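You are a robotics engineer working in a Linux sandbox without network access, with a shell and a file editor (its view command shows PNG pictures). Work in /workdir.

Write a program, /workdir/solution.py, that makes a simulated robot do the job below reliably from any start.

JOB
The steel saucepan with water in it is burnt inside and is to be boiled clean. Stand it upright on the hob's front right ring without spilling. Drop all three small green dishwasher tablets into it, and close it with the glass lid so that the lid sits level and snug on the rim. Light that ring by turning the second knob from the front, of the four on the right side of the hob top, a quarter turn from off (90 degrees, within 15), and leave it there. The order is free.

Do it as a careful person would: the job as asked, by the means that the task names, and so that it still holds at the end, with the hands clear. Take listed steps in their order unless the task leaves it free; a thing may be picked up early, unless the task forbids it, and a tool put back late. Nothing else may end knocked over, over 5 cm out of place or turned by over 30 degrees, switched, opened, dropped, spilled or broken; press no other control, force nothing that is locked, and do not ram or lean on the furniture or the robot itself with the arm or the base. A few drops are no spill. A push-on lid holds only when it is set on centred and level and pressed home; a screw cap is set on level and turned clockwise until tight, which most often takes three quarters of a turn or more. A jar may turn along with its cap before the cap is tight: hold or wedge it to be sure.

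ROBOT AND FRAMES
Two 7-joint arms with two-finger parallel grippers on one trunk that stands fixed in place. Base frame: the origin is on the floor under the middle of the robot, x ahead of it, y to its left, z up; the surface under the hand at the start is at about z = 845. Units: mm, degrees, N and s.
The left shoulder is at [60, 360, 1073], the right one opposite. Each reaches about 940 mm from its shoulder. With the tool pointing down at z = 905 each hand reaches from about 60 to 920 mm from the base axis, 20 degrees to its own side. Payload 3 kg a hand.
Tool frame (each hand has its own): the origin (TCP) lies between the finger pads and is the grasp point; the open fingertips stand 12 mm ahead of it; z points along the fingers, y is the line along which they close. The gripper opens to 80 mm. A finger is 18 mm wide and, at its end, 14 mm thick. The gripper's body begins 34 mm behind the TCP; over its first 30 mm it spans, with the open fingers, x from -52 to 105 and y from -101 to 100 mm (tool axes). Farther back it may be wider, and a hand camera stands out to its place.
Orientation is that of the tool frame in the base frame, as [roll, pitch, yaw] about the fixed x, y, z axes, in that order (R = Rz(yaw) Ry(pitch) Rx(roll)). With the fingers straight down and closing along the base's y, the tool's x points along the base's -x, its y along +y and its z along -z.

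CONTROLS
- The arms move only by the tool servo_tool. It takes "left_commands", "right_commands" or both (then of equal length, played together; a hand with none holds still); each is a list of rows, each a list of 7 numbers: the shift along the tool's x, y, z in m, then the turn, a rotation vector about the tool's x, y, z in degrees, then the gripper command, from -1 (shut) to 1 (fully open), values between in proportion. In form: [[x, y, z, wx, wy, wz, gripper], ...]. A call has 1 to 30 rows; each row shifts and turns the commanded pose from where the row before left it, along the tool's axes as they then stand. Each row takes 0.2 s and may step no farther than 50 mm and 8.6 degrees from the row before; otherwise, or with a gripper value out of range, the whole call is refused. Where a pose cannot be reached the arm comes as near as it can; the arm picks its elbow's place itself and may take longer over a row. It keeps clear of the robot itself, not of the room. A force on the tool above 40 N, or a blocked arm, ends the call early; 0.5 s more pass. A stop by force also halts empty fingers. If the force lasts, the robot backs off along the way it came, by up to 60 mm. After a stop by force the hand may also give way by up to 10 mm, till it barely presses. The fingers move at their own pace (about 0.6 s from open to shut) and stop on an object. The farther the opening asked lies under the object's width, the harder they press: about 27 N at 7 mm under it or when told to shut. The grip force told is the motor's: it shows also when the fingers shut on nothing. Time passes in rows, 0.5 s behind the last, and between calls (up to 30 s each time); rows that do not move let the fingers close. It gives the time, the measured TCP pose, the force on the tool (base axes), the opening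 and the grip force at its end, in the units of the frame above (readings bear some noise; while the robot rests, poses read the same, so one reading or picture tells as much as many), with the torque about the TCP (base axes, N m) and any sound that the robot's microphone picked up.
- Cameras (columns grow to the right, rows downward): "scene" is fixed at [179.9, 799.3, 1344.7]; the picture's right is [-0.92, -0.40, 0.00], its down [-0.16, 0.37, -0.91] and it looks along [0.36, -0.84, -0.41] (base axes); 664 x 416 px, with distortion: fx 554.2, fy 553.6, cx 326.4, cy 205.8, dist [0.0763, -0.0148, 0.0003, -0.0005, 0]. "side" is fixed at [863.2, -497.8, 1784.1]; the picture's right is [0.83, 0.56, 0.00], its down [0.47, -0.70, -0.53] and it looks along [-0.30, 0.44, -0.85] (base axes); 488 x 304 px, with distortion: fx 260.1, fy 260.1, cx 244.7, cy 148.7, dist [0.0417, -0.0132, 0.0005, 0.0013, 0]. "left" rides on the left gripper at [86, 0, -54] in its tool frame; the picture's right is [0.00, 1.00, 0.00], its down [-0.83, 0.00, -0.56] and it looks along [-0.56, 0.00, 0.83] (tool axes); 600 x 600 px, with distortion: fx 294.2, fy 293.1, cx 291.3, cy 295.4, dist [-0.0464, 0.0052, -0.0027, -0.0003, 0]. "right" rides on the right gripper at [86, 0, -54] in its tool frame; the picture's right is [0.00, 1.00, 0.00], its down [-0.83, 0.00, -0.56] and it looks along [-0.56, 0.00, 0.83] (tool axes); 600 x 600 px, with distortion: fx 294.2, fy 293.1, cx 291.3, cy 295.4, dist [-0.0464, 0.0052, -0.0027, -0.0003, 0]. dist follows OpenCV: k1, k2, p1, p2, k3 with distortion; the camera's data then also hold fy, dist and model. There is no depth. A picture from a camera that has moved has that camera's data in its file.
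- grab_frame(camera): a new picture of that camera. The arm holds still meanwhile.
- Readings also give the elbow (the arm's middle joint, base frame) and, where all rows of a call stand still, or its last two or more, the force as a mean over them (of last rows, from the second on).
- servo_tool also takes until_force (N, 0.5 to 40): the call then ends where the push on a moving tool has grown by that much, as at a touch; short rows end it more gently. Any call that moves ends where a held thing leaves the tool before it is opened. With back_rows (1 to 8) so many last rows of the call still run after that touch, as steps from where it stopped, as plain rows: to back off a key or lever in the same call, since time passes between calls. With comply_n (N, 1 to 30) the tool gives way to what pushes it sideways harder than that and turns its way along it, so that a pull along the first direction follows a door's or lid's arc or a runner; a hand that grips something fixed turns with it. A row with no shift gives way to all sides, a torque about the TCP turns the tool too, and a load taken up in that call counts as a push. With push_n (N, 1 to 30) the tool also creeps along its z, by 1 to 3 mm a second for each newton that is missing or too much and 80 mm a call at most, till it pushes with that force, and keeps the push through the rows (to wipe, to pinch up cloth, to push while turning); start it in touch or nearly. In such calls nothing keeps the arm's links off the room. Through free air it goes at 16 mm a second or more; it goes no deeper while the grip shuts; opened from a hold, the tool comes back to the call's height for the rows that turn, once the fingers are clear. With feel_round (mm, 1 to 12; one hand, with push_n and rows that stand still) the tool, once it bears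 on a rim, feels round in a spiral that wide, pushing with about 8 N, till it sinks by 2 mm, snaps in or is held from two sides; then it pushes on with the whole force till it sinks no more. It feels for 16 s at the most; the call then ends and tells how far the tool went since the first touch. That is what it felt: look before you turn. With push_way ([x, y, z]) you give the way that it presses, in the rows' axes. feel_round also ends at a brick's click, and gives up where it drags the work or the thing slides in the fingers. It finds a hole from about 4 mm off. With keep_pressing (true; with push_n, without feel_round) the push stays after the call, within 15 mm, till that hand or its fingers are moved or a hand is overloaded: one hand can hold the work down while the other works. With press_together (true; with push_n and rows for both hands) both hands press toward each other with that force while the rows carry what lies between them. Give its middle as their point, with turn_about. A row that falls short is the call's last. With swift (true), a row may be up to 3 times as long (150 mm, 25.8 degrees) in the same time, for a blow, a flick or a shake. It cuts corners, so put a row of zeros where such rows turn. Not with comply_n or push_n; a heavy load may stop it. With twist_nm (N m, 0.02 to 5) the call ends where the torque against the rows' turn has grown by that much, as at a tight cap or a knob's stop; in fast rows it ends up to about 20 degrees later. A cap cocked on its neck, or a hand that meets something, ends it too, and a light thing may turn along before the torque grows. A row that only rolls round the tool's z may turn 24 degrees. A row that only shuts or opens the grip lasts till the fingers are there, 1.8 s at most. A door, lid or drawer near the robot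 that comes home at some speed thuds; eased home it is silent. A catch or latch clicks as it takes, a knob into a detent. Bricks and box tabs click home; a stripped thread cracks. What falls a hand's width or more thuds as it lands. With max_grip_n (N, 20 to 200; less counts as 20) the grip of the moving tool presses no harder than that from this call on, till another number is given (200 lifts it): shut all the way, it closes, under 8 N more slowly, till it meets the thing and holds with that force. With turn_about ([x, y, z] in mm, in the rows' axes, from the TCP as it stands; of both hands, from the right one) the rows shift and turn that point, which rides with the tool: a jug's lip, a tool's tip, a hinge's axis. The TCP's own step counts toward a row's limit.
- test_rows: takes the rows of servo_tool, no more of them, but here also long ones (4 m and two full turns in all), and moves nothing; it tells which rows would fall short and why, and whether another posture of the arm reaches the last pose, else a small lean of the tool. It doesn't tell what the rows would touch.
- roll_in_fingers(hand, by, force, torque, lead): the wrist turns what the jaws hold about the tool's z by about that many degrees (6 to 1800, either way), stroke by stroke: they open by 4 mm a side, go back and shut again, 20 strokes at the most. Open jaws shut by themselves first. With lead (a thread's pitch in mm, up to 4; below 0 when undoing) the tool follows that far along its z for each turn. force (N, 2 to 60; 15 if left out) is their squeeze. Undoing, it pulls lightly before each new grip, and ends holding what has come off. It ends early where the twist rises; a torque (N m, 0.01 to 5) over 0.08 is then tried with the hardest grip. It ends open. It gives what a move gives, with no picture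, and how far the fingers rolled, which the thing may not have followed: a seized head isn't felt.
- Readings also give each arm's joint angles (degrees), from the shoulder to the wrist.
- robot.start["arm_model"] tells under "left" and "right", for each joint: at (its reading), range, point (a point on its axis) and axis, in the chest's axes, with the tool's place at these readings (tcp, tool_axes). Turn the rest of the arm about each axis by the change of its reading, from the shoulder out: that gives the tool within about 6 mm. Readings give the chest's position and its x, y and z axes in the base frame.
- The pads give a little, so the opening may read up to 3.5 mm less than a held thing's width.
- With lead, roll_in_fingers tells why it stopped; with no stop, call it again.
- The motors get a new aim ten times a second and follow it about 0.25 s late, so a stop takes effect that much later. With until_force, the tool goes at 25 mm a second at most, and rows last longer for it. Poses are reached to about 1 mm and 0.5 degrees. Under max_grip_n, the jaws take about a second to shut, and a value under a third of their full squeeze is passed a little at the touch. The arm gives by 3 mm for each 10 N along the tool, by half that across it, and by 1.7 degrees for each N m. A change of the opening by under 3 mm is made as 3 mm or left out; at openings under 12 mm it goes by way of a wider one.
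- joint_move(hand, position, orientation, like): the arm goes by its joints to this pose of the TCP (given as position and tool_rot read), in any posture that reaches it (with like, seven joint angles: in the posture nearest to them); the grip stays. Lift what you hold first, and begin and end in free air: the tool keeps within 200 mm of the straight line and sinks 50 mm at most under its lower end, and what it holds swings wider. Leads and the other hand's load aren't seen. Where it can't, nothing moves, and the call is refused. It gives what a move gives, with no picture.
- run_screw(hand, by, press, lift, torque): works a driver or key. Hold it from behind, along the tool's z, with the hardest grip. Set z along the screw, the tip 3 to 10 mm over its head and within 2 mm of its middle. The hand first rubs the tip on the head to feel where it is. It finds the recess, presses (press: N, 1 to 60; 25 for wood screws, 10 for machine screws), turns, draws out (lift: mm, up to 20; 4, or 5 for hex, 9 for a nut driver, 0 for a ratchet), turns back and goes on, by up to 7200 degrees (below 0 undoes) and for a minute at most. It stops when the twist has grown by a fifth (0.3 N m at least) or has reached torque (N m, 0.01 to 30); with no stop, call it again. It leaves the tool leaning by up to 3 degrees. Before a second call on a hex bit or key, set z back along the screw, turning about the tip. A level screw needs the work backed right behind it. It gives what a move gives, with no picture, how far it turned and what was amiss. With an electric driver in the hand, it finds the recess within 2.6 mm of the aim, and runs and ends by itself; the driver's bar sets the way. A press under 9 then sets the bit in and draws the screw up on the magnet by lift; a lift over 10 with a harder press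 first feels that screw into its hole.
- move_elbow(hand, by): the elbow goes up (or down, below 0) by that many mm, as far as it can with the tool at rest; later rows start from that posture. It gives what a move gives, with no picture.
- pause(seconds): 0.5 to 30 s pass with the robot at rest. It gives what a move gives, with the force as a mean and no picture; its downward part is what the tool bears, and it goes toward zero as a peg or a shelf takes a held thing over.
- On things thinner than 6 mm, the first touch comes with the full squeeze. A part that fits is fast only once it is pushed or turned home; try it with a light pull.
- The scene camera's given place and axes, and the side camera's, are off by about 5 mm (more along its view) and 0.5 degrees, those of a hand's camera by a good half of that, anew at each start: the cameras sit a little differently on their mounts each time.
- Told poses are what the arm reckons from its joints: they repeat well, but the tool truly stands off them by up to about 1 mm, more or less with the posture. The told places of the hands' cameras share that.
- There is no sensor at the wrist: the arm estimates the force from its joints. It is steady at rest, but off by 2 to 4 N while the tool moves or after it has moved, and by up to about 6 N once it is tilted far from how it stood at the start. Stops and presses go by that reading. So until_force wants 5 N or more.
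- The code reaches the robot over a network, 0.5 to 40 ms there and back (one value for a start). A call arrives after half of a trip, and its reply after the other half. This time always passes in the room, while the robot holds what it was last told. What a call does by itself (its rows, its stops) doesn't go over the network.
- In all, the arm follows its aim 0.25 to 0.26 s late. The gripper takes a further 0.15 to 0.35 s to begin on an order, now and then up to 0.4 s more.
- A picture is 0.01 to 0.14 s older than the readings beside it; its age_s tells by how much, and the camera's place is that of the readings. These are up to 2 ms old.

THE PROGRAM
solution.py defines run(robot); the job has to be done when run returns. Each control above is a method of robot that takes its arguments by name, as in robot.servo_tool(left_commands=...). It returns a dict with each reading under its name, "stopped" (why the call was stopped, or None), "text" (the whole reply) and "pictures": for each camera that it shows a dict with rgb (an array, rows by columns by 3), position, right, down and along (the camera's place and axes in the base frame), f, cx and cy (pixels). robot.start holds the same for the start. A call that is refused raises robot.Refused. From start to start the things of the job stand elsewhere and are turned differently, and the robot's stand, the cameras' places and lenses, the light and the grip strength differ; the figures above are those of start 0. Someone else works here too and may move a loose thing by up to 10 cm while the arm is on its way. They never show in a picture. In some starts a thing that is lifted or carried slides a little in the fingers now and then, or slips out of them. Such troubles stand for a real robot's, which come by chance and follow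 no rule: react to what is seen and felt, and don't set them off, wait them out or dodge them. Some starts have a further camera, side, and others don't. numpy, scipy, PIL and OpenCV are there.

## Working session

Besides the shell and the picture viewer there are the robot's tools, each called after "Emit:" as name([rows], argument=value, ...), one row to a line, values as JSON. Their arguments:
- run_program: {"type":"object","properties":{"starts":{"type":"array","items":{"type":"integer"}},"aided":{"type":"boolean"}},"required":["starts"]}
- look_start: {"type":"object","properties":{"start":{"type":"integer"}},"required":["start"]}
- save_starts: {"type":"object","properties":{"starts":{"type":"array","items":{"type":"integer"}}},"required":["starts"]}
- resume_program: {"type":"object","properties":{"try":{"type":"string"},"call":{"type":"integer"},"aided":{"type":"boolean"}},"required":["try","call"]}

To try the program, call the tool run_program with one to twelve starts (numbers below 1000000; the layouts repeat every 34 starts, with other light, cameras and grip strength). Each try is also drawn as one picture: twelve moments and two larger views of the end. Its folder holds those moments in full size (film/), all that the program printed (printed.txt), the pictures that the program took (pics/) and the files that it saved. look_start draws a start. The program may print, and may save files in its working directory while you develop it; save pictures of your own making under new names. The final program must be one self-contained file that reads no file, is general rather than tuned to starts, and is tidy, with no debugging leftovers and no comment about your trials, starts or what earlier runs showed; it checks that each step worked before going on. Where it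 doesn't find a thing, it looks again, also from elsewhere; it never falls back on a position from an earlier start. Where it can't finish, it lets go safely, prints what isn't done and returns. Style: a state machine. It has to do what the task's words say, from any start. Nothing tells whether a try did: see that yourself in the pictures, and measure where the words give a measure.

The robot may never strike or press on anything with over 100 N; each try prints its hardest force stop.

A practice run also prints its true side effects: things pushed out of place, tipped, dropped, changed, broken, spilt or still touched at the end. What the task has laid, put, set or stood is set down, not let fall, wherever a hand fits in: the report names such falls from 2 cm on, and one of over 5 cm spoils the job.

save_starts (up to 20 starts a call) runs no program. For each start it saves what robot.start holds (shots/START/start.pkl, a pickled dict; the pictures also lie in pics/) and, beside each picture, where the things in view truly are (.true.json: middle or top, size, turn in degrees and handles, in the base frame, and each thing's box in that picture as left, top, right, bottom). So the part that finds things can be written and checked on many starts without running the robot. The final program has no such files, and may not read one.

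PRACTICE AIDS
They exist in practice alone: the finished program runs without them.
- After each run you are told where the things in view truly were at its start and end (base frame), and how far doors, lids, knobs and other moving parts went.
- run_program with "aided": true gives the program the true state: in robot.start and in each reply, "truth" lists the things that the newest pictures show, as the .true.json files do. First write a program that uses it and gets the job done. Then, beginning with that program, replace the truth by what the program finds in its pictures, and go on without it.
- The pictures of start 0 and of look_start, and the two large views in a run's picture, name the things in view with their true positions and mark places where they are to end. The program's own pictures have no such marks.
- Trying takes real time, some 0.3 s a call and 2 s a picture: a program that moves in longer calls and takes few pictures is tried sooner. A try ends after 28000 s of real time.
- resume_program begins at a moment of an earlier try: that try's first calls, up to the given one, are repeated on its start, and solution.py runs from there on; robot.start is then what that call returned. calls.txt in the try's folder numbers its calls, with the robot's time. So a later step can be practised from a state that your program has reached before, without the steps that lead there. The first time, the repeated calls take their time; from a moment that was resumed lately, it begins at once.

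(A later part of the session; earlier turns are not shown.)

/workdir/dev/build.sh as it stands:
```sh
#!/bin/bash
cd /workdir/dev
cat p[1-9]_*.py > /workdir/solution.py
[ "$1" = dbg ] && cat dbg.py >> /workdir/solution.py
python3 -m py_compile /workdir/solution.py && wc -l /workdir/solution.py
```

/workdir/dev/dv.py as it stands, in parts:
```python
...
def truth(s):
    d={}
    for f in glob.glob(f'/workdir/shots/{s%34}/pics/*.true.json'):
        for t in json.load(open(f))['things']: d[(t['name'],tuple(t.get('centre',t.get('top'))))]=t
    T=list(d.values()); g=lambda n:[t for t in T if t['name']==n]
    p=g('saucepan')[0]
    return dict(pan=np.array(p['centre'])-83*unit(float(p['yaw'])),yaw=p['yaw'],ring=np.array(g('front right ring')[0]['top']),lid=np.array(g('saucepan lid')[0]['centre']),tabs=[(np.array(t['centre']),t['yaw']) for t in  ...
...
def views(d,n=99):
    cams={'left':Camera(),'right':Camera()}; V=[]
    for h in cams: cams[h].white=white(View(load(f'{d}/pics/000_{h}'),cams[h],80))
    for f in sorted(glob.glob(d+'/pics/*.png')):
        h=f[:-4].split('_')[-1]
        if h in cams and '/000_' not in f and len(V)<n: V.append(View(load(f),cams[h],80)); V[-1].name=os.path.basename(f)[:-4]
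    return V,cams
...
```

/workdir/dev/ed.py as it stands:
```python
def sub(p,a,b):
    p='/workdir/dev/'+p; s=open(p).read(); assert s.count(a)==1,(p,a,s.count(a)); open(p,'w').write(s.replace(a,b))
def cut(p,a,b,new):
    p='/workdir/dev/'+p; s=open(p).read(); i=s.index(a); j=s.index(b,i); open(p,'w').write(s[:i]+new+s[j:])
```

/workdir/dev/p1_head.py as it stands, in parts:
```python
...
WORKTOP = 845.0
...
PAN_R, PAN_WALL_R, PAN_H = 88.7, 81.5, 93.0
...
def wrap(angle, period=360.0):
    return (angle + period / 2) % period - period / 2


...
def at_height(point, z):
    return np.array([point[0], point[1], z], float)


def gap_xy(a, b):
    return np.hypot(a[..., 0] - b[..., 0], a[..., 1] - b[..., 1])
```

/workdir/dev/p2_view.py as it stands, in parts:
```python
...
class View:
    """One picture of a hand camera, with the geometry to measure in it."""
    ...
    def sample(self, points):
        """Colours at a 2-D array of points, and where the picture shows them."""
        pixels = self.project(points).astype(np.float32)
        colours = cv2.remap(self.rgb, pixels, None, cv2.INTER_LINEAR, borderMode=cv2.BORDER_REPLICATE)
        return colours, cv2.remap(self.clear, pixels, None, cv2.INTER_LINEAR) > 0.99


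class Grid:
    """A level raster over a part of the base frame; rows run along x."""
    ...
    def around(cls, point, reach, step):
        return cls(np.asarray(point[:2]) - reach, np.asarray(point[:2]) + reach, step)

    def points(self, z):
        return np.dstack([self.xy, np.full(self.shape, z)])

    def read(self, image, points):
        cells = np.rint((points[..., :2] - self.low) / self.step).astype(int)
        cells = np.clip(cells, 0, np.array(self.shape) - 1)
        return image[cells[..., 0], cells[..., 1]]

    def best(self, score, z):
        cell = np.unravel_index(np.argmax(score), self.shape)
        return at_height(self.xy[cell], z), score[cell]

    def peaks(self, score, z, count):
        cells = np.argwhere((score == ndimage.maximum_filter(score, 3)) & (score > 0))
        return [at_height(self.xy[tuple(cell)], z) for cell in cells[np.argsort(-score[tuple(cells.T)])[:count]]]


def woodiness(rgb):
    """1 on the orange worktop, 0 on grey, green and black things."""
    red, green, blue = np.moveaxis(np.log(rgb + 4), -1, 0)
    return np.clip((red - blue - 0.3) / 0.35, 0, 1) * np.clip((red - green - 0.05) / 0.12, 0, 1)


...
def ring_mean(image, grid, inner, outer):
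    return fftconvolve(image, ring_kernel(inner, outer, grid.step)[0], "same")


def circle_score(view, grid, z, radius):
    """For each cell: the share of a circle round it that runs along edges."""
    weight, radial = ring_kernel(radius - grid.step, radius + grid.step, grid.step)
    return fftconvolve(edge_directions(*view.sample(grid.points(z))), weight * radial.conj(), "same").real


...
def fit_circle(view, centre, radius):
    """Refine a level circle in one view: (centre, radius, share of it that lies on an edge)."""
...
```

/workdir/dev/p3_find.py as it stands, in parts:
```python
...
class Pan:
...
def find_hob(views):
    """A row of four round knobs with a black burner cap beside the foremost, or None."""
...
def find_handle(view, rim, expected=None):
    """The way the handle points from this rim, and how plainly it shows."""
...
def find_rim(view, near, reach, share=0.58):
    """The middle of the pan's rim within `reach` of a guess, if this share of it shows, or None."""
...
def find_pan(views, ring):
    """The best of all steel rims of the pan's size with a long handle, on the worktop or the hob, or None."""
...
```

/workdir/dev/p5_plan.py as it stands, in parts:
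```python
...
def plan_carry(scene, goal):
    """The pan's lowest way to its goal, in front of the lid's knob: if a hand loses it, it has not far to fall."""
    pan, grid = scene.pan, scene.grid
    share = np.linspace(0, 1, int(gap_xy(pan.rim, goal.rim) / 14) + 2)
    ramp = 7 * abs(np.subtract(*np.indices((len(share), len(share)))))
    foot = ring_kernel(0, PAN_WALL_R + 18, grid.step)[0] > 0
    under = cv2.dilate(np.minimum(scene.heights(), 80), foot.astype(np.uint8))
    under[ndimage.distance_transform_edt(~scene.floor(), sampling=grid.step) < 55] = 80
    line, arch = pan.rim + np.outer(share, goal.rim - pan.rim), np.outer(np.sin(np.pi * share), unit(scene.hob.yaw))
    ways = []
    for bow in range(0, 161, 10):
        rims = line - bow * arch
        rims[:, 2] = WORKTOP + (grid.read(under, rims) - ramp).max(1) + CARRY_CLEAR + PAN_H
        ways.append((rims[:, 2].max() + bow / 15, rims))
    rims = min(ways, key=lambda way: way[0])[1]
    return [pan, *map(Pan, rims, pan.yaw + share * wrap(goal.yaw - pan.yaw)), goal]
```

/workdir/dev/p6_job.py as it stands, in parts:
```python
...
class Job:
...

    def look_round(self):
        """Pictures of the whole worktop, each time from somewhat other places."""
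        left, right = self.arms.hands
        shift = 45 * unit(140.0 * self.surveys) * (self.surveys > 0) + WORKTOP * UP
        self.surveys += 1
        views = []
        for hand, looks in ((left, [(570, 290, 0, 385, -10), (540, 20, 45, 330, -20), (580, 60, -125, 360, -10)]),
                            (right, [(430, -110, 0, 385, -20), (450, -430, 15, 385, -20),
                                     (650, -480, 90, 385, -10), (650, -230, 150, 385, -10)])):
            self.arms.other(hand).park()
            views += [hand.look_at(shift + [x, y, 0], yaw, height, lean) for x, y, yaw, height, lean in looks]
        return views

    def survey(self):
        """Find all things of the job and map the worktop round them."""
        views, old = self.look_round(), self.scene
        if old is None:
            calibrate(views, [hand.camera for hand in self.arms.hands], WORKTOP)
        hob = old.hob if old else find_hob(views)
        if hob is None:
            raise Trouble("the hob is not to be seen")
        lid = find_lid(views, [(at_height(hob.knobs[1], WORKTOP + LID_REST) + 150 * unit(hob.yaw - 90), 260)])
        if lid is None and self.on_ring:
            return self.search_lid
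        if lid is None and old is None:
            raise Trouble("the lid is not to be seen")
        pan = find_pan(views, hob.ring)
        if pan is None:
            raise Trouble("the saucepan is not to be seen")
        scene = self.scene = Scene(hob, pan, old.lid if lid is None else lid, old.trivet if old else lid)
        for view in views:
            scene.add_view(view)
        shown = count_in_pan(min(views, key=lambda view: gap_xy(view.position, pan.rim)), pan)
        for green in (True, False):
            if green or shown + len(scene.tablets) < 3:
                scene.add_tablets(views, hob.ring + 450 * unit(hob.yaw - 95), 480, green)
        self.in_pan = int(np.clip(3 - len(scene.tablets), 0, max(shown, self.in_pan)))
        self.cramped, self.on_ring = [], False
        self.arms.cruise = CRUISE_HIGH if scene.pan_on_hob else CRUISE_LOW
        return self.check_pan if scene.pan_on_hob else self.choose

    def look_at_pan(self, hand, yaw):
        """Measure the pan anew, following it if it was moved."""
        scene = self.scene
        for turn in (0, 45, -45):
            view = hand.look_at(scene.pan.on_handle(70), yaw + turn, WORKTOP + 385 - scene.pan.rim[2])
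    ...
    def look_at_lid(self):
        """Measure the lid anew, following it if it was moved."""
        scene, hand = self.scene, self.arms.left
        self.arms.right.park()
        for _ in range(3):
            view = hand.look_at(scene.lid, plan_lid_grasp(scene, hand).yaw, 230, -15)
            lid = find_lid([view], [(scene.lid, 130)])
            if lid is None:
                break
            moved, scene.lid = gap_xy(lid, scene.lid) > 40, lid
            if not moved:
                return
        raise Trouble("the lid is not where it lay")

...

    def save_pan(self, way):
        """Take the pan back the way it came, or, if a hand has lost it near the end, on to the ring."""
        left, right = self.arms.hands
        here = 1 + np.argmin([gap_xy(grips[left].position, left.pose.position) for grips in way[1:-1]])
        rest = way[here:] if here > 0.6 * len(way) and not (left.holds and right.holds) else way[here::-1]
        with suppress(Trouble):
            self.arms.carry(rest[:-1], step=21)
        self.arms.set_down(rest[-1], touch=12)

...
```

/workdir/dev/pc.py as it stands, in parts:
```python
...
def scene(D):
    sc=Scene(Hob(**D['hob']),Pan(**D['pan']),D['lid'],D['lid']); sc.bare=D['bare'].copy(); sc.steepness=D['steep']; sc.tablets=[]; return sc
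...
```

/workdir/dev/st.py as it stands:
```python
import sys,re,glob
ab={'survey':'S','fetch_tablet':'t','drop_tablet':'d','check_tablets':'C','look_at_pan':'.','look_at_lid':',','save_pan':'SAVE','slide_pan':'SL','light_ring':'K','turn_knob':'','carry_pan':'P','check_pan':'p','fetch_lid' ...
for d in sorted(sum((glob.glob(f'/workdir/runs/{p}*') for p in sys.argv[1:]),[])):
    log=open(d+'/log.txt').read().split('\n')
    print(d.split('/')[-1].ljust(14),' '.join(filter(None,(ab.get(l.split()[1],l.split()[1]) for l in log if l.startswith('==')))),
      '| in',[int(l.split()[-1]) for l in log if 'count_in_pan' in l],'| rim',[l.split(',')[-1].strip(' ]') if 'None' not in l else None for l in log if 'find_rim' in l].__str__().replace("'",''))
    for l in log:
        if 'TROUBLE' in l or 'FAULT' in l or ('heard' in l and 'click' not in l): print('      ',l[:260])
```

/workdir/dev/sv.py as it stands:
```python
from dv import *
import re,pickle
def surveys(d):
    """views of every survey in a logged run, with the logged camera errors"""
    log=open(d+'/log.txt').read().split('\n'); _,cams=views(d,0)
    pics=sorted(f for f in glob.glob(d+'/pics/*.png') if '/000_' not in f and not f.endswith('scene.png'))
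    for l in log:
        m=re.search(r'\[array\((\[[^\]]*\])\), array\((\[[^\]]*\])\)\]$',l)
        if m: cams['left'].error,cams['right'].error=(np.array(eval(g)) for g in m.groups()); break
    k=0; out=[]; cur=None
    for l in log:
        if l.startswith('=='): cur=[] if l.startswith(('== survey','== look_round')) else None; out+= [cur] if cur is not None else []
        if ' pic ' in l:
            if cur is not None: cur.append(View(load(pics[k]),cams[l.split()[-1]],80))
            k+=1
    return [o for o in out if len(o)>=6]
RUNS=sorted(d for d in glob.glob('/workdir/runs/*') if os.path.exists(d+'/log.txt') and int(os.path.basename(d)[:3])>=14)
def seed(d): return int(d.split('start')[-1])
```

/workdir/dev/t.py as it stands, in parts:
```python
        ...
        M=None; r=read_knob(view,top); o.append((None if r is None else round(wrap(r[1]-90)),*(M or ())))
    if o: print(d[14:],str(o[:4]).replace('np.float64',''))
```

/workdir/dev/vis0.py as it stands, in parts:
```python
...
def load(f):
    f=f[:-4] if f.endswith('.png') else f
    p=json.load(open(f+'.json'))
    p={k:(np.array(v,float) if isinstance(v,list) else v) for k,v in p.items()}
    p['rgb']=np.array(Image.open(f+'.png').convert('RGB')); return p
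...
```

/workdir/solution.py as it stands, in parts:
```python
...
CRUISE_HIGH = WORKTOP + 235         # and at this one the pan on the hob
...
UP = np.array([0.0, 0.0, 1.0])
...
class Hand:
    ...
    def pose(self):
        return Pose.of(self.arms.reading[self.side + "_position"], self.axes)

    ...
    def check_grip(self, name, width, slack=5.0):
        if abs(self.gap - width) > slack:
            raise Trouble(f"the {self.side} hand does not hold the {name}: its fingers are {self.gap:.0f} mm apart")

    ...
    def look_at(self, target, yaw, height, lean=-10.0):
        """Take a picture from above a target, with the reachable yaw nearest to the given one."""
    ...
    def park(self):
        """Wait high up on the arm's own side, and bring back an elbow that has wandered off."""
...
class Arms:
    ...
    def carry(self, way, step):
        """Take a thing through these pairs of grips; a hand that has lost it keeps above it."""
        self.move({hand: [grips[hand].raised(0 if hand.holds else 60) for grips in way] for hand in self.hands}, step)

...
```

View /workdir/runs/028_start7/film.png

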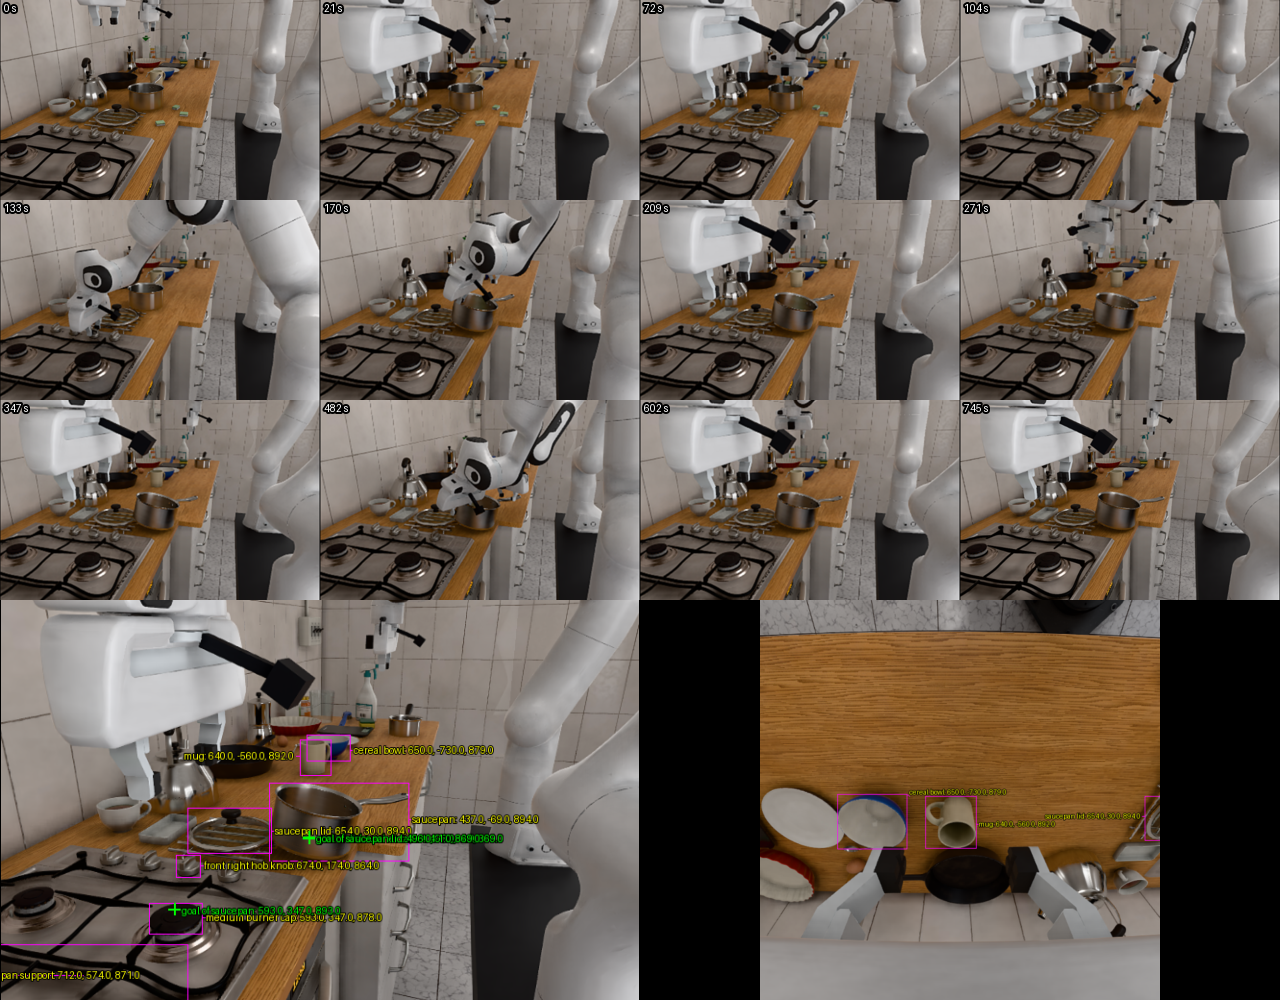

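```bash
cd /workdir/dev; cat > gaps.py <<'EOF'
import glob,re,sys
for f in sorted(sum((glob.glob(f'/workdir/runs/{p}*/log.txt') for p in sys.argv[1:]),[])):
    L=open(f).read().split('\n'); calls={}; st=None; out=[]
    for l in L:
        if l.startswith('=='):
            if l.split()[1] not in('look_at_pan','look_at_lid'): st=l.split()[1]
        m=re.match(r'\s+(\d+) ([lr]) n(\d+) t\S+ \[.*?, .*?, (.*?)\] \[.*?\] F \[.*?, .*?, (.*?)\] gap (\S+) q \[.*?\] ?(.*)',l)
        if m and st=='carry_pan': calls.setdefault(int(m[1]),{})[m[2]]=(float(m[4]),float(m[5]),float(m[6]),m[7])
    s=''
    for k,c in calls.items():
        if len(c)==2 and c['l'][2]<20: s+=f"| {c['l'][2]:.1f}/{c['l'][1]:.0f} {c['r'][2]:.1f}/{c['r'][1]:.0f}{'!' if 'left the' in c['l'][3] else ''} "
    print(f.split('/')[-2][:14].ljust(14),s[:150])
EOF
python3 gaps.py 019 021 023 024 025 028
```

```text
019_start36    
019_start37    
019_start46    
019_start48    
019_start50    
019_start51    
019_start52    
019_start54    
019_start56    
019_start57    
019_start7     
019_start8     
021_start3     
023_start11    | 5.1/-7 23.7/-6 | 5.1/-2 23.7/-7 | 5.0/-2 23.7/-6 | 4.8/-3 23.7/-5 
023_start14    
023_start16    
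023_start22    
023_start9     | 5.3/-5 23.8/-6 | 5.3/-5 23.8/-7 | 5.3/-3 23.8/-5 | 5.0/-2 23.8/-4 
024_start58    | 5.0/-5 23.8/-5 | 5.0/-3 23.8/-7 | 5.0/-3 23.8/-5 | 5.0/-4 23.8/-5 
024_start59    | 5.1/-6 23.8/-5 | 5.1/-4 23.8/-5 | 4.9/-5 23.8/-5 | 5.1/1 23.8/-1 
024_start60    | 5.0/-5 23.8/-5 | 5.0/-5 23.8/-5 | 5.0/-4 23.8/-3 | 5.0/-5 23.8/-4 
024_start61    | 5.3/-6 23.9/-7 | 5.6/-5 23.9/-4 | 5.3/-3 23.9/-4 | 5.3/-4 23.9/-6 
024_start62    | 5.1/-6 23.7/-5 | 5.1/-4 23.7/-6 | 5.1/-3 23.7/-4 | 5.1/1 23.7/-5 
024_start63    | 4.9/-4 23.8/-4 | 4.9/-5 23.8/-4 | 4.9/-4 23.8/-3 | 4.9/1 23.8/-4 
024_start64    | 5.1/-3 23.6/-6 | 4.9/-3 23.8/-4 | 4.9/-3 23.6/-4 | 4.9/-4 23.6/-3 
024_start65    | 5.3/-5 23.8/-7 | 5.3/-3 23.8/-5 | 5.1/-2 23.8/-4 | 4.8/2 23.8/-0 
024_start66    | 5.1/-7 23.8/-3 | 5.1/-6 23.8/-4 | 5.1/-5 23.8/-4 | 5.1/-1 23.8/-4 
024_start67    | 5.0/-7 23.8/-5 | 5.0/-4 23.8/-5 | 5.0/-5 23.8/-5 | 5.0/-5 23.8/-6 
024_start76    | 5.1/-6 23.8/-3 | 5.1/-5 23.0/-5 | 5.1/-4 23.8/-4 | 5.1/-4 23.8/-2 
024_start87    
025_start1003  | 5.1/-6 23.8/-7 | 5.1/-4 23.8/-7 | 5.1/-6 23.8/-5 | 5.1/-3 23.8/-3 
025_start121   | 5.1/-8 23.8/-6 | 5.1/-6 23.8/-6 | 5.1/-7 23.8/-4 | 5.1/-7 23.8/-5 
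025_start12345 | 5.2/-4 23.8/-7 | 5.0/-3 23.8/-6 | 5.0/-3 23.8/-4 | 5.0/-4 23.8/-4 
025_start2017  | 5.1/-6 23.7/-4 | 5.1/-5 23.7/-4 | 5.1/-4 22.8/-2 | 5.1/-4 23.7/-0 
025_start3055  | 5.0/-7 23.8/-6 | 5.0/-4 23.8/-4 | 5.0/-3 23.8/-3 | 5.0/-4 23.8/-3 
025_start4096  | 4.9/-5 23.8/-2 | 5.2/-4 23.8/-4 | 5.2/-4 23.8/-4 | 4.9/-4 23.8/-3 
025_start5150  | 5.3/-5 23.9/-8 | 4.9/-7 23.9/-5 | 4.9/-6 23.9/-4 | 4.9/-6 23.9/-3 
025_start6022  | 5.2/-6 23.8/-6 | 5.2/-3 23.8/-4 | 4.9/-3 23.8/-5 | 4.9/0 23.8/-2 
025_start7777  | 5.3/-7 23.8/-7 | 5.3/-5 23.8/-5 | 5.0/-5 23.8/-3 | 4.8/-1 23.8/-4 
025_start8123  | 5.0/-4 23.8/-5 | 11.2/-10 0.0/-1! | 6.6/-6 0.0/1 | 5.0/-5 0.0/2 | 5.0/-5 23.8/-4 | 9.2/-8 0.0/-0! | 6.9/-5 0.0/0 | 5.0/-4 0.0/1 | 5.9/-9 0.0/-1! | 6
025_start9001  | 10.1/-7 23.8/-5 | 10.1/-6 23.8/-4 | 9.7/-3 23.8/-6 | 5.4/-9 23.8/-6 | 0.0/0 23.8/-5! | 0.0/-1 23.8/-2 | 0.0/-1 23.8/2 | 5.4/-7 23.8/-5 | 5.4/-6 23.8
025_start97    | 5.3/-3 23.8/-4 | 5.3/-1 23.8/-5 | 5.3/-4 23.8/-4 | 5.3/0 23.8/-1 
028_start1     | 4.9/-7 23.6/-4 | 0.0/-0 23.6/-3! | 4.9/-8 23.6/-4 | 4.9/-7 23.6/-5 | 4.9/-6 23.6/-3 | 4.9/-8 23.6/-1 
028_start10    | 5.0/-2 23.8/-5 | 5.0/-4 23.8/-7 | 8.2/-7 0.0/-1! 
028_start2     | 5.4/-5 23.8/-4 | 0.0/0 24.0/-2! | 5.4/-5 23.8/-5 | 5.4/-3 23.8/-5 | 5.4/-4 23.8/-5 | 5.4/-2 23.8/-6 
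028_start3     | 4.9/-7 23.7/-7 | 0.0/-1 23.9/-3! | 5.2/-8 23.7/-6 | 4.9/-6 23.7/-4 | 4.9/-9 23.9/-3 | 4.9/-6 23.7/-1 
028_start4     | 5.6/-7 23.9/-5 | 0.0/-1 24.5/-4! 
028_start5     | 5.3/-6 23.7/-6 | 5.2/-4 23.7/-6 | 9.1/1 23.8/-6! | 5.2/-6 23.8/-7 | 5.3/-4 23.7/-5 | 5.3/-5 23.7/-5 | 5.0/-2 23.8/-2 
028_start6     | 5.3/-6 23.7/-3 | 9.0/-7 0.0/1! | 5.3/-5 23.7/-4 | 5.3/-5 23.7/-2 | 5.3/-5 23.7/-4 | 5.3/-7 23.7/-2 
028_start7     | 8.0/3 23.4/-2 | 0.0/3 0.0/1! 
028_start8     | 5.2/-7 23.8/-5 | 10.7/-8 0.0/-0! | 5.2/-6 23.8/-5 | 5.1/-6 23.8/-5 | 5.1/-5 23.8/-5 | 5.2/-5 23.8/-4 
028_start9     | 5.3/-7 23.8/-6 | 10.4/-9 0.0/-1! 
```

```bash
cd /workdir/dev; cat > h1.py <<'EOF'
from sv import *
def allviews(d):
    log=open(d+'/log.txt').read().split('\n'); _,cams=views(d,0)
    pics=sorted(f for f in glob.glob(d+'/pics/*.png') if '/000_' not in f and not f.endswith('scene.png'))
    for l in log:
        m=re.search(r'\[array\((\[[^\]]*\])\), array\((\[[^\]]*\])\)\]$',l)
        if m: cams['left'].error,cams['right'].error=(np.array(eval(g)) for g in m.groups()); break
    k=0; out=[]; st=None; n=0
    for l in log:
        if l.startswith('=='): st=l.split()[1]; n+=1
        if ' pic ' in l:
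            out.append((st,n,pics[k],cams[l.split()[-1]])); k+=1
    return out
if __name__=='__main__':
    A=allviews('/workdir/runs/028_start4'); ims=[]
    L=[a for a in A if a[0]=='look_at_pan']
    rim=np.array([671.6,200.5,986])
    for a in L[4:8]:
        v=View(load(a[2]),a[3],80); print(a[2],find_handle(v,rim),find_handle(v,rim,-136)); ims.append(np.array(Image.open(a[2]).convert('RGB')))
    for V in surveys('/workdir/runs/028_start4')[1:4]:
        print([tuple(np.round(find_handle(v,rim),2)) for v in V],find_pan(V,np.array([643,247,893.])))
    Image.fromarray(np.hstack(ims[:2])).save('/tmp/h.png')
EOF
python3 h1.py | sed 's/np.float64//g'
```

```text
/workdir/runs/028_start4/pics/167_left.png ((118.5), np.float32(0.32445648)) ((-136.0), np.float32(0.27052003))
/workdir/runs/028_start4/pics/169_left.png ((105.5), np.float32(0.3055966)) ((-160.0), np.float32(0.18250449))
/workdir/runs/028_start4/pics/215_left.png ((118.5), np.float32(0.32080057)) ((-136.0), np.float32(0.27885464))
/workdir/runs/028_start4/pics/217_left.png ((105.5), np.float32(0.31123692)) ((-160.0), np.float32(0.19664074))
[((-137.0), (0.43)), ((-136.0), (0.45)), ((-135.5), (0.35)), ((-163.0), (0.16)), ((0.0), (0.0)), ((0.0), (0.0)), ((-102.5), (0.2))] None
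[((-136.5), (0.58)), ((-136.0), (0.38)), ((-135.5), (0.44)), ((-136.0), (0.31)), ((0.0), (0.0)), ((0.0), (0.0)), ((-76.5), (0.05))] Pan(rim=array([670.5, 202. , 986. ]), yaw=(-136.0))
[((-136.5), (0.31)), ((-136.0), (0.4)), ((-136.0), (0.41)), ((-136.0), (0.4)), ((0.0), (0.0)), ((0.0), (0.0)), ((-64.0), (0.21))] None
```

View /tmp/h.png

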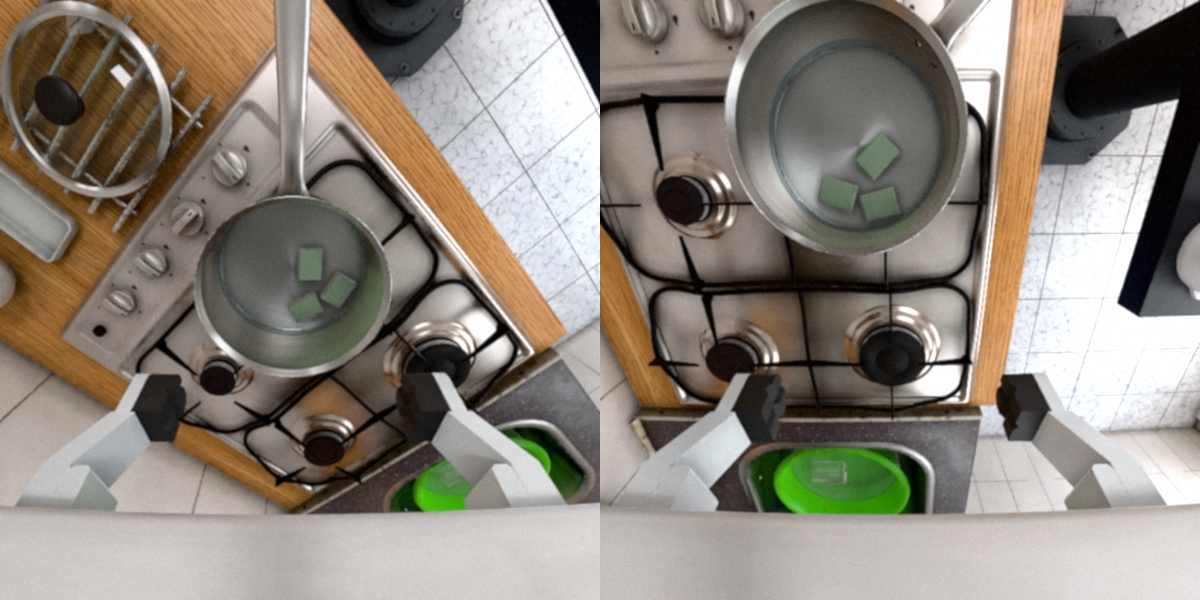

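```bash
cd /workdir/dev; grep -n "find_handle(" p*.py; cat > h2.py <<'EOF'
from sv import *
from h1 import allviews
import sys
from multiprocessing import Pool
def cands(V,ring):
    places = (Grid((200, -850), (950, 200), 2.5), WORKTOP + PAN_H), (Grid.around(ring, 220, 2.5), ring[2] + PAN_H)
    found=[]
    for view, (grid, z) in itertools.product(V, places):
        rgb, seen = view.sample(grid.points(z))
        hollow = ring_mean((1 - woodiness(rgb)) * seen, grid, 45, 80)
        rim, score = grid.best(circle_score(view, grid, z, PAN_R) * hollow, z)
        yaw, plain = max((find_handle(v, rim) for v in V), key=lambda handle: handle[1])
        found.append((score * plain, score, plain, rim, yaw))
    return sorted(found,key=lambda f:-f[0])
def job(d):
    out=[]
    try: S=surveys(d)
    except Exception as e: return []
    ring=truth(seed(d))['ring'] if 'ring' in truth(seed(d)) else find_hob(S[0]).ring
    ring=at_height(ring,893)
    for k,V in enumerate(S[:4]):
        c=cands(V,ring); b=c[0]; o=next((x for x in c if gap_xy(x[3],b[3])>70),None)
        oz=next((x for x in c if gap_xy(x[3],b[3])<=70 and x[3][2]!=b[3][2]),None)
        out.append((d.split('/')[-1],k,b[3][2]>960,round(float(b[0]),2),round(float(b[1]),2),round(float(b[2]),2),round(b[4]),'other',o and round(float(o[0]),2),'otherz',oz and round(float(oz[0]),2)))
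    return out
R=[d for d in RUNS if d.split('/')[-1][:3] in ('020','022','025','028')]
with Pool(4) as p: res=sum(p.map(job,R),[])
pickle.dump(res,open('h2.pkl','wb'))
for r in res:
    if r[2]: print(*r)
W=[r for r in res if not r[2]]
print(len(W),'worktop: best',np.percentile([r[3] for r in W],[0,10,50]),'other max',sorted(r[8] for r in W)[-5:])
EOF
nproc; time python3 h2.py
```

```text
p3_find.py:78:def find_handle(view, rim, expected=None):
p3_find.py:117:        yaw, plain = max((find_handle(v, rim) for v in views), key=lambda handle: handle[1])
p6_job.py:85:            way, plain = find_handle(view, rim)
2
020_start10 1 True 0.12 0.47 0.26 46 other 0.09 otherz None
020_start10 2 True 0.15 0.68 0.22 -144 other 0.11 otherz None
020_start10 3 True 0.17 0.56 0.31 42 other 0.09 otherz None
020_start5 2 True 0.31 0.57 0.54 -123 other 0.09 otherz None
020_start7 1 True 0.1 0.38 0.26 -140 other 0.06 otherz None
020_start7 2 True 0.1 0.38 0.25 -126 other 0.07 otherz None
020_start7 3 True 0.13 0.37 0.34 -118 other 0.06 otherz None
020_start8 2 True 0.26 0.48 0.53 -124 other 0.09 otherz None
020_start9 2 True 0.3 0.54 0.55 -126 other 0.09 otherz None
020_start9 3 True 0.28 0.6 0.47 -123 other 0.08 otherz None
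022_start10 1 True 0.12 0.47 0.26 46 other 0.09 otherz None
022_start11 1 True 0.28 0.73 0.38 -114 other 0.07 otherz None
022_start13 1 True 0.23 0.4 0.58 -123 other 0.08 otherz None
022_start13 2 True 0.39 0.56 0.7 -124 other 0.1 otherz None
022_start13 3 True 0.27 0.44 0.61 -121 other 0.11 otherz None
028_start10 1 True 0.27 0.54 0.51 -126 other 0.09 otherz None
028_start3 2 True 0.3 0.57 0.52 -124 other 0.06 otherz None
028_start4 1 True 0.1 0.36 0.29 -109 other 0.08 otherz None
028_start4 2 True 0.28 0.47 0.6 -136 other 0.1 otherz None
028_start4 3 True 0.12 0.41 0.3 -116 other 0.09 otherz None
028_start9 1 True 0.33 0.56 0.59 -126 other 0.08 otherz None
81 worktop: best [0.4 0.6 0.6] other max [0.16, 0.16, 0.16, 0.16, 0.22]
real	3m58.457s
user	7m25.535s
sys	0m17.190s
```

```bash
cd /workdir/dev; grep -m1 -B5 -A8 "gap 10.1" ../runs/025_start9001/log.txt | cut -c1-150 | sed 's/ q \[[^]]*\]//'; cat > h3.py <<'EOF'
from sv import *
from multiprocessing import Pool
def fp(views, ring):
    places = (Grid((200, -850), (950, 200), 2.5), WORKTOP + PAN_H), (Grid.around(ring, 220, 2.5), ring[2] + PAN_H)
    found = []
    for grid, z in places:
        scores = []
        for view in views:
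            rgb, seen = view.sample(grid.points(z))
            scores.append(circle_score(view, grid, z, PAN_R) * ring_mean((1 - woodiness(rgb)) * seen, grid, 45, 80))
        agreed = np.sort(ndimage.maximum_filter(scores, (1, 3, 3)), axis=0)[-3:].mean(0)
        for rim in grid.peaks(ndimage.uniform_filter(agreed, 3), z, 3):
            yaw, plain = max((find_handle(view, rim) for view in views), key=lambda handle: handle[1])
            found.append((grid.read(agreed, rim) * plain, grid.read(agreed, rim), plain, rim, yaw))
    return sorted(found,key=lambda f:-f[0])
def job(d):
    out=[]
    try: S=surveys(d)
    except Exception as e: return []
    T=truth(seed(d)); ring=at_height(T['ring'],893) if 'ring' in T else find_hob(S[0]).ring
    for k,V in enumerate(S[:4]):
        c=fp(V,ring); b=c[0]; o=next((x for x in c if gap_xy(x[3],b[3])>70),None)
        out.append((d.split('/')[-1],k,b[3][2]>960,round(float(b[0]),2),round(float(b[1]),2),round(float(b[2]),2),round(b[4]),'other',o and round(float(o[0]),2),'ring',round(gap_xy(b[3],ring)),'err0',round(gap_xy(b[3],np.array(T['pan'])),1) if k==0 else None, round(wrap(b[4]-T['yaw']),1) if k==0 else None))
    return out
R=[d for d in RUNS if d.split('/')[-1][:3] in ('020','022','025','028','024')]
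with Pool(2) as p: res=sum(p.map(job,R,1),[])
pickle.dump(res,open('h3.pkl','wb'))
for r in res:
    if r[2]: print(*r[:11])
W=[r for r in res if not r[2]]
print(len(W),'worktop: best',np.round(sorted(r[3] for r in W)[:8],2).tolist(),'other max',sorted(r[8] or 0 for r in W)[-5:],'err',sorted(r[12] for r in W if r[1]==0)[-5:],sorted(abs(r[13]) for r in W if r[1]==0)[-5:])
EOF
time python3 h3.py | sed 's/np.float64//g'
```

```text
  72 r n5 t149.5 [549.7, -488.6, 928.2] [-179.8, -0.2, -90.3] F [0.3, -1.6, 0.2] gap 55.4 
  73 l n19 t154.0 [550.9, -217.8, 966.3] [179.9, 19.9, 179.3] F [0.9, -0.9, -2.2] gap 39.6 
  74 l n5 t156.3 [552.6, -216.0, 922.5] [179.9, 19.9, 179.3] F [0.0, -1.1, -0.6] gap 39.6 
  75 l n1 t157.6 [551.9, -216.4, 922.8] [-179.6, 19.9, 178.9] F [-2.6, -0.7, -0.9] gap 5.4 
  76 r n1 t158.8 [549.9, -488.7, 928.6] [-179.8, -0.2, -90.3] F [1.4, -0.5, -1.0] gap 23.8 
  77 l n4 t160.1 [553.6, -215.1, 938.8] [-179.9, 19.9, 178.9] F [-0.9, 1.9, -7.3] gap 10.1 
  77 r n4 t160.1 [549.9, -488.9, 946.3] [-179.8, -0.2, -90.2] F [0.7, -5.0, -4.7] gap 23.8 
  78 l n2 t161.0 [552.9, -215.2, 947.7] [180.0, 19.9, 178.8] F [-0.2, 4.9, -6.1] gap 10.1 
  78 r n2 t161.0 [549.9, -489.4, 953.2] [-179.7, -0.1, -90.2] F [0.6, -6.5, -4.5] gap 23.8 
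  79 l n9 t162.9 [552.5, -218.2, 935.2] [-179.5, 20.0, 178.6] F [-1.1, 2.3, -3.2] gap 9.7 stopped in row 7 (left hand)
  79 r n9 t162.9 [550.2, -492.0, 935.0] [-180.0, -0.2, -90.3] F [1.4, -2.1, -6.0] gap 23.8 stopped in row 7 (left hand
   TROUBLE the left hand does not hold the pan's rim: its fingers are 10 mm apart
== recover 162.9
== free_hands 162.9
020_start10 1 True 0.07 0.13 0.51 -125 other 0.05 ring 15
020_start10 2 True 0.05 0.12 0.42 -126 other 0.05 ring 13
020_start10 3 True 0.08 0.15 0.54 -125 other 0.07 ring 6
020_start5 2 True 0.11 0.2 0.54 -123 other 0.04 ring 6
020_start7 1 True 0.06 0.18 0.31 6 other 0.03 ring 127
020_start7 3 True 0.05 0.14 0.34 98 other 0.04 ring 125
020_start8 2 True 0.09 0.16 0.53 -124 other 0.03 ring 7
020_start9 2 True 0.1 0.18 0.55 -126 other 0.03 ring 2
020_start9 3 True 0.13 0.23 0.58 -126 other 0.04 ring 6
022_start10 1 True 0.08 0.14 0.52 -124 other 0.04 ring 18
022_start11 1 True 0.11 0.18 0.62 -121 other 0.04 ring 14
022_start13 1 True 0.11 0.18 0.59 -124 other 0.05 ring 8
022_start13 2 True 0.13 0.19 0.7 -124 other 0.05 ring 8
022_start13 3 True 0.15 0.22 0.69 -124 other 0.05 ring 6
028_start10 1 True 0.09 0.18 0.51 -126 other 0.04 ring 6
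028_start3 2 True 0.1 0.19 0.52 -124 other 0.05 ring 13
028_start4 1 True 0.08 0.18 0.44 -136 other 0.05 ring 53
028_start4 2 True 0.11 0.18 0.6 -136 other 0.05 ring 53
028_start4 3 True 0.09 0.23 0.4 -136 other 0.05 ring 54
028_start9 1 True 0.12 0.21 0.59 -126 other 0.04 ring 2
100 worktop: best [0.04, 0.28, 0.37, 0.39, 0.39, 0.4, 0.4, 0.42] other max [0.05, 0.05, 0.06, 0.07, 0.07] err [(3.6), (3.6), (3.9), (4.4), (4.4)] [(1.0), (1.0), (1.0), (1.0), (1.5)]
real	2m39.399s
user	5m2.376s
sys	0m10.156s
```

```bash
cd /workdir/dev; cat > h4.py <<'EOF'
from sv import *
print([r for r in pickle.load(open('h3.pkl','rb')) if not r[2] and r[3]<0.3])
S=surveys('/workdir/runs/028_start4'); ring=np.array([643,247,893.]); true=np.array([671.6,200.5,986])
grid,z=Grid.around(ring, 220, 2.5), ring[2] + PAN_H
ims=[]
for V in S[1:3]:
    for view in V[:4]:
        rgb, seen = view.sample(grid.points(z))
        sc=circle_score(view, grid, z, PAN_R) * ring_mean((1 - woodiness(rgb)) * seen, grid, 45, 80)
        b,s=grid.best(sc,z)
        print(b,round(float(s),2),'true',round(float(grid.read(ndimage.maximum_filter(sc,3),true)),2),np.round(fit_circle(view,true,PAN_R)[1:],2))
        im=np.ascontiguousarray(np.clip(rgb*seen[...,None],0,255).astype(np.uint8)); im=cv2.resize(im,None,fx=1.7,fy=1.7)
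        c=(b[:2]-grid.low)/2.5*1.7; cv2.circle(im,(int(c[1]),int(c[0])),int(PAN_R/2.5*1.7),(255,0,0),1); ims.append(im[::-1,::-1])
Image.fromarray(np.vstack([np.hstack(ims[:4]),np.hstack(ims[4:])])).save('/tmp/h.png')
EOF
python3 h4.py | sed 's/np.float64//g'
```

```text
[('020_start7', 2, np.False_, 0.04, 0.12, 0.3, 140, 'other', 0.04, 'ring', 288, 'err0', None, None), ('028_start7', 3, np.False_, 0.28, 0.38, 0.72, -121, 'other', 0.05, 'ring', 360, 'err0', None, None)]
[590.5 274.5 986. ] 0.36 true 0.29 [89.   0.5]
[598. 177. 986.] 0.2 true 0.11 [89.7  0.3]
[633. 157. 986.] 0.19 true 0.14 [88.1  0.5]
[558.  134.5 986. ] 0.06 true 0.0 [88.7  0. ]
[670.5 202.  986. ] 0.47 true 0.47 [88.1  0.8]
[610.5 142.  986. ] 0.09 true 0.03 [88.7  0. ]
[515.5 149.5 986. ] 0.16 true 0.05 [87.8  0.3]
[470.5 109.5 986. ] 0.04 true 0.0 [88.7  0. ]
```

View /tmp/h.png

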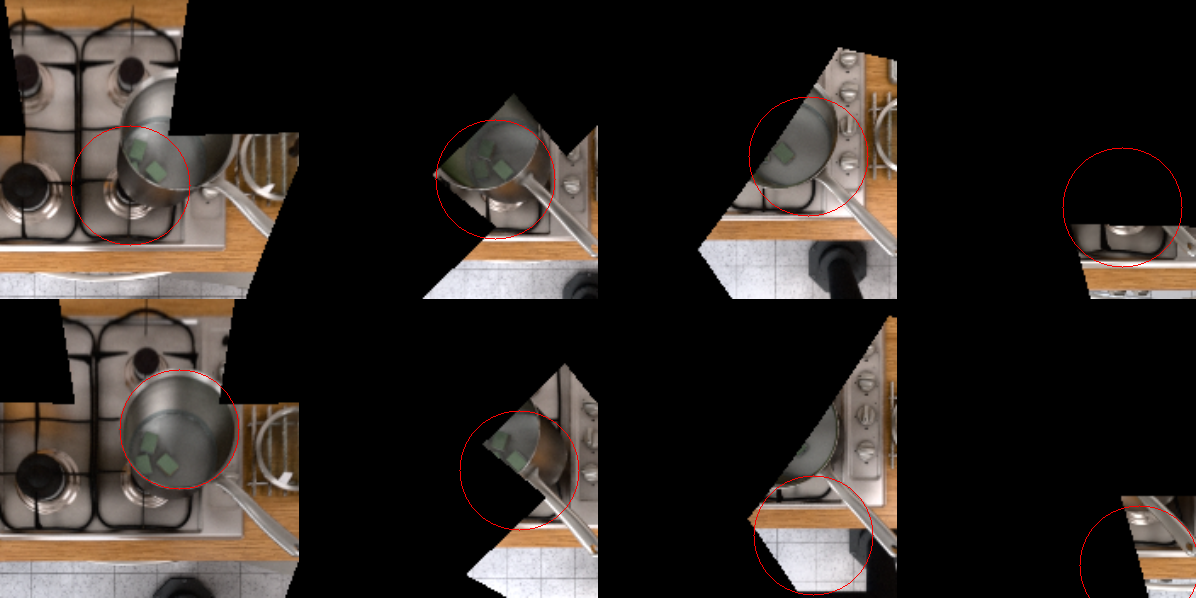

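```bash
cd /workdir/dev; python3 - <<'EOF'
from ed import *
sub('p3_find.py','''        rim, score = grid.best(circle_score(view, grid, z, PAN_R) * hollow, z)
        yaw, plain = max((find_handle(v, rim) for v in views), key=lambda handle: handle[1])
        found.append((score * plain, Pan(rim, yaw)))
    score, pan = max(found, key=lambda candidate: candidate[0])
    return pan if score > 0.18 else None
''','''        scores = circle_score(view, grid, z, PAN_R) * hollow
        for rim in grid.peaks(scores * (scores > 0.2), z, 3):
            yaw, plain = max((find_handle(v, rim) for v in views), key=lambda handle: handle[1])
            found.append((grid.read(scores, rim) * plain, Pan(rim, yaw)))
    score, pan = max(found, key=lambda candidate: candidate[0], default=(0, None))
    return pan if score > 0.14 else None
''')
sub('p6_job.py','''        views = []
        for hand, looks in''','''        views = [self.look_at_hob(self.scene.hob.ring + PAN_H * UP)] if self.scene else []
        for hand, looks in''')
sub('p6_job.py','''    def look_round(self):''','''    def look_at_hob(self, rim):
        self.arms.right.park()
        return self.arms.left.look_at(rim, -75, 215, -20)

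    def look_round(self):''')
sub('p6_job.py','''        scene, hand = self.scene, self.arms.left
        self.arms.right.park()
        rim = find_rim(hand.look_at(scene.pan.rim, -75, 215, -20), scene.pan.rim, 110)
''','''        scene = self.scene
        rim = find_rim(self.look_at_hob(scene.pan.rim), scene.pan.rim, 110)
''')
sub('p6_job.py','''            way, plain = find_handle(view, rim)
''','''            way, plain = find_handle(view, rim, scene.pan.yaw if scene.pan_on_hob else None)
''')
sub('p6_job.py','''        arms.cruise = CRUISE_HIGH
        try:
            arms.carry(way[1:2], step=5)
            left.check_grip("pan's rim", 6, 4)
            right.check_grip("pan's handle", 23)
            arms.carry(way[2:-1], step=21)
''','''        arms.cruise, wall, middle = CRUISE_HIGH, left.gap, (len(way) + 1) // 2
        try:
            for leg, step in ((way[1:2], 5), (way[2:middle], 21), (way[middle:-1], 21)):
                arms.carry(leg, step)
                left.check_grip("pan's wall", wall, 1.5)     # the gap widens where the pan has slid down to its lip
                right.check_grip("pan's handle", 23)
''')
cut('p6_job.py','    def save_pan','        with suppress(Trouble):\n            self.arms.carry','''    def save_pan(self, way):
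        """Take the pan to an end of its way; a hand that is left alone with it draws it rather than pushes it."""
        left, right = self.arms.hands
        here = 1 + np.argmin([gap_xy(grips[left].position, left.pose.position) for grips in way[1:-1]])
        onward_from = 0.55 if not right.holds else 0.8 if not left.holds else 0.9
        rest = way[here:] if here > onward_from * len(way) else way[here::-1]
''')
sub('st.py',"'look_at_lid':',',","'look_at_lid':',','look_at_hob':'',")
sub('gaps.py',"'look_at_lid'","'look_at_lid','look_at_hob'")
sub('sv.py',"if l.startswith('=='):","if l.startswith('==') and not (cur is not None and 'look_at_hob' in l):")
EOF
./build.sh; awk 'length>120' ../solution.py; sed -n '/def carry_pan/,/def check_pan/p' p6_job.py; cat > h5.py <<'EOF'
from sv import *
from multiprocessing import Pool
def job(d):
    out=[]
    try: S=surveys(d)
    except Exception as e: return []
    T=truth(seed(d)); ring=at_height(T['ring'],893) if 'ring' in T else find_hob(S[0]).ring
    for k,V in enumerate(S[:4]):
        t=time.time(); p=find_pan(V,ring); t=time.time()-t
        out.append((d.split('/')[-1],k,p and (p.rim.round().tolist(),round(p.yaw),round(gap_xy(p.rim,ring))),(round(gap_xy(p.rim,np.array(T['pan']))),round(abs(wrap(p.yaw-T['yaw'])))) if k==0 and p else None,round(t,1)))
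    return out
R=[d for d in RUNS if d.split('/')[-1][:3] in ('020','022','025','028','024','023')]
with Pool(2) as p: res=sum(p.map(job,R,1),[])
for r in res:
    if r[2] is None or r[2][0][2]>960: print(*r)
print(len(res),sorted(r[3] for r in res if r[3])[-4:],max(r[3][1] for r in res if r[3]),max(r[4] for r in res))
EOF
time python3 h5.py
```

```text
1381 /workdir/solution.py
    def carry_pan(self):
        """Both hands carry the pan, low over the worktop, to the ring."""
        scene, arms = self.scene, self.arms
        left, right = arms.hands
        if not scene.pan_on_hob:
            self.look_at_lid()
        viewer = left if scene.pan_on_hob else right
        arms.other(viewer).park()
        self.look_at_pan(viewer, scene.pan.yaw + 180)
        if not can_lift(arms, scene.pan):
            return self.slide_pan
        goal = Pan(scene.hob.ring + PAN_H * UP, scene.hob.yaw - 125)
        way = [lifting_grips(arms, pan) for pan in plan_carry(scene, goal)]
        left.park()
        right.straddle(way[0][right], 56)
        left.straddle(way[0][left], 40)
        left.close_on("pan's rim", 6, 4)
        right.close_on("pan's handle", 23)
        arms.cruise, wall, middle = CRUISE_HIGH, left.gap, (len(way) + 1) // 2
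        try:
            for leg, step in ((way[1:2], 5), (way[2:middle], 21), (way[middle:-1], 21)):
                arms.carry(leg, step)
                left.check_grip("pan's wall", wall, 1.5)     # the gap widens where the pan has slid down to its lip
                right.check_grip("pan's handle", 23)
            if not arms.set_down(way[-1]):
                raise Trouble("the pan does not bear on the hob")
        except Trouble:
            self.save_pan(way)
            raise
        scene.pan = goal
        left.let_go(34)
        right.let_go(32)
        arms.move({hand: [hand.pose.raised(110)] for hand in arms.hands})
        return self.check_pan

    def save_pan(self, way):
        """Take the pan to an end of its way; a hand that is left alone with it draws it rather than pushes it."""
        left, right = self.arms.hands
        here = 1 + np.argmin([gap_xy(grips[left].position, left.pose.position) for grips in way[1:-1]])
        onward_from = 0.55 if not right.holds else 0.8 if not left.holds else 0.9
        rest = way[here:] if here > onward_from * len(way) else way[here::-1]
        with suppress(Trouble):
            self.arms.carry(rest[:-1], step=21)
        self.arms.set_down(rest[-1], touch=12)

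    def check_pan(self):
020_start10 1 ([636.0, 334.0, 986.0], -125, 15) None 2.8
020_start10 2 ([653.0, 262.0, 986.0], -144, 86) None 2.7
020_start10 3 ([653.0, 260.0, 986.0], 42, 88) None 3.3
020_start5 2 ([598.0, 344.0, 986.0], -123, 6) None 2.1
020_start7 1 None None 1.3
020_start7 2 None None 1.3
020_start7 3 None None 1.9
020_start8 2 ([638.0, 292.0, 986.0], -124, 7) None 2.6
020_start9 2 ([596.0, 297.0, 986.0], -126, 2) None 1.9
020_start9 3 ([598.0, 302.0, 986.0], -126, 7) None 2.3
022_start10 1 ([630.0, 334.0, 986.0], -124, 18) None 2.2
022_start11 1 ([578.0, 284.0, 986.0], -114, 40) None 1.6
022_start13 1 ([636.0, 252.0, 986.0], -123, 9) None 2.6
022_start13 2 ([636.0, 247.0, 986.0], -124, 8) None 2.2
022_start13 3 ([638.0, 254.0, 986.0], -123, 9) None 2.6
023_start11 1 ([588.0, 247.0, 986.0], -124, 5) None 2.3
028_start10 1 ([640.0, 342.0, 986.0], -126, 6) None 2.3
028_start3 2 ([538.0, 284.0, 986.0], -124, 13) None 2.0
028_start4 1 None None 2.6
028_start4 2 ([670.0, 202.0, 986.0], -136, 53) None 3.1
028_start4 3 None None 3.7
028_start9 1 ([596.0, 297.0, 986.0], -126, 2) None 1.9
138 [(4, 1), (4, 1), (4, 1), (5, 0)] 2 5.3
real	4m1.483s
user	7m49.331s
sys	0m6.692s
```

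```bash
cd /workdir/dev; python3 - <<'EOF'
from ed import *
sub('p5_plan.py','/ 14) + 2)','/ 14) + 3)')
sub('p6_job.py','''        arms.cruise, wall, middle = CRUISE_HIGH, left.gap, (len(way) + 1) // 2
''','''        arms.cruise = CRUISE_HIGH
        wall, middle = left.gap, (len(way) + 1) // 2
''')
EOF
python3 mkfault.py "{4:('carry_pan',1,'left',3,0.38),12:('carry_pan',1,'left',3,0.52),14:('carry_pan',1,'left',3,0.68),16:('carry_pan',1,'left',2,0.7),17:('carry_pan',1,'right',2,0.8),18:('carry_pan',1,'right',3,0.2),20:('carry_pan',1,'right',2,0.55),22:('carry_pan',1,'left',3,0.25)}"
```

```text
1424 /workdir/solution.py
```

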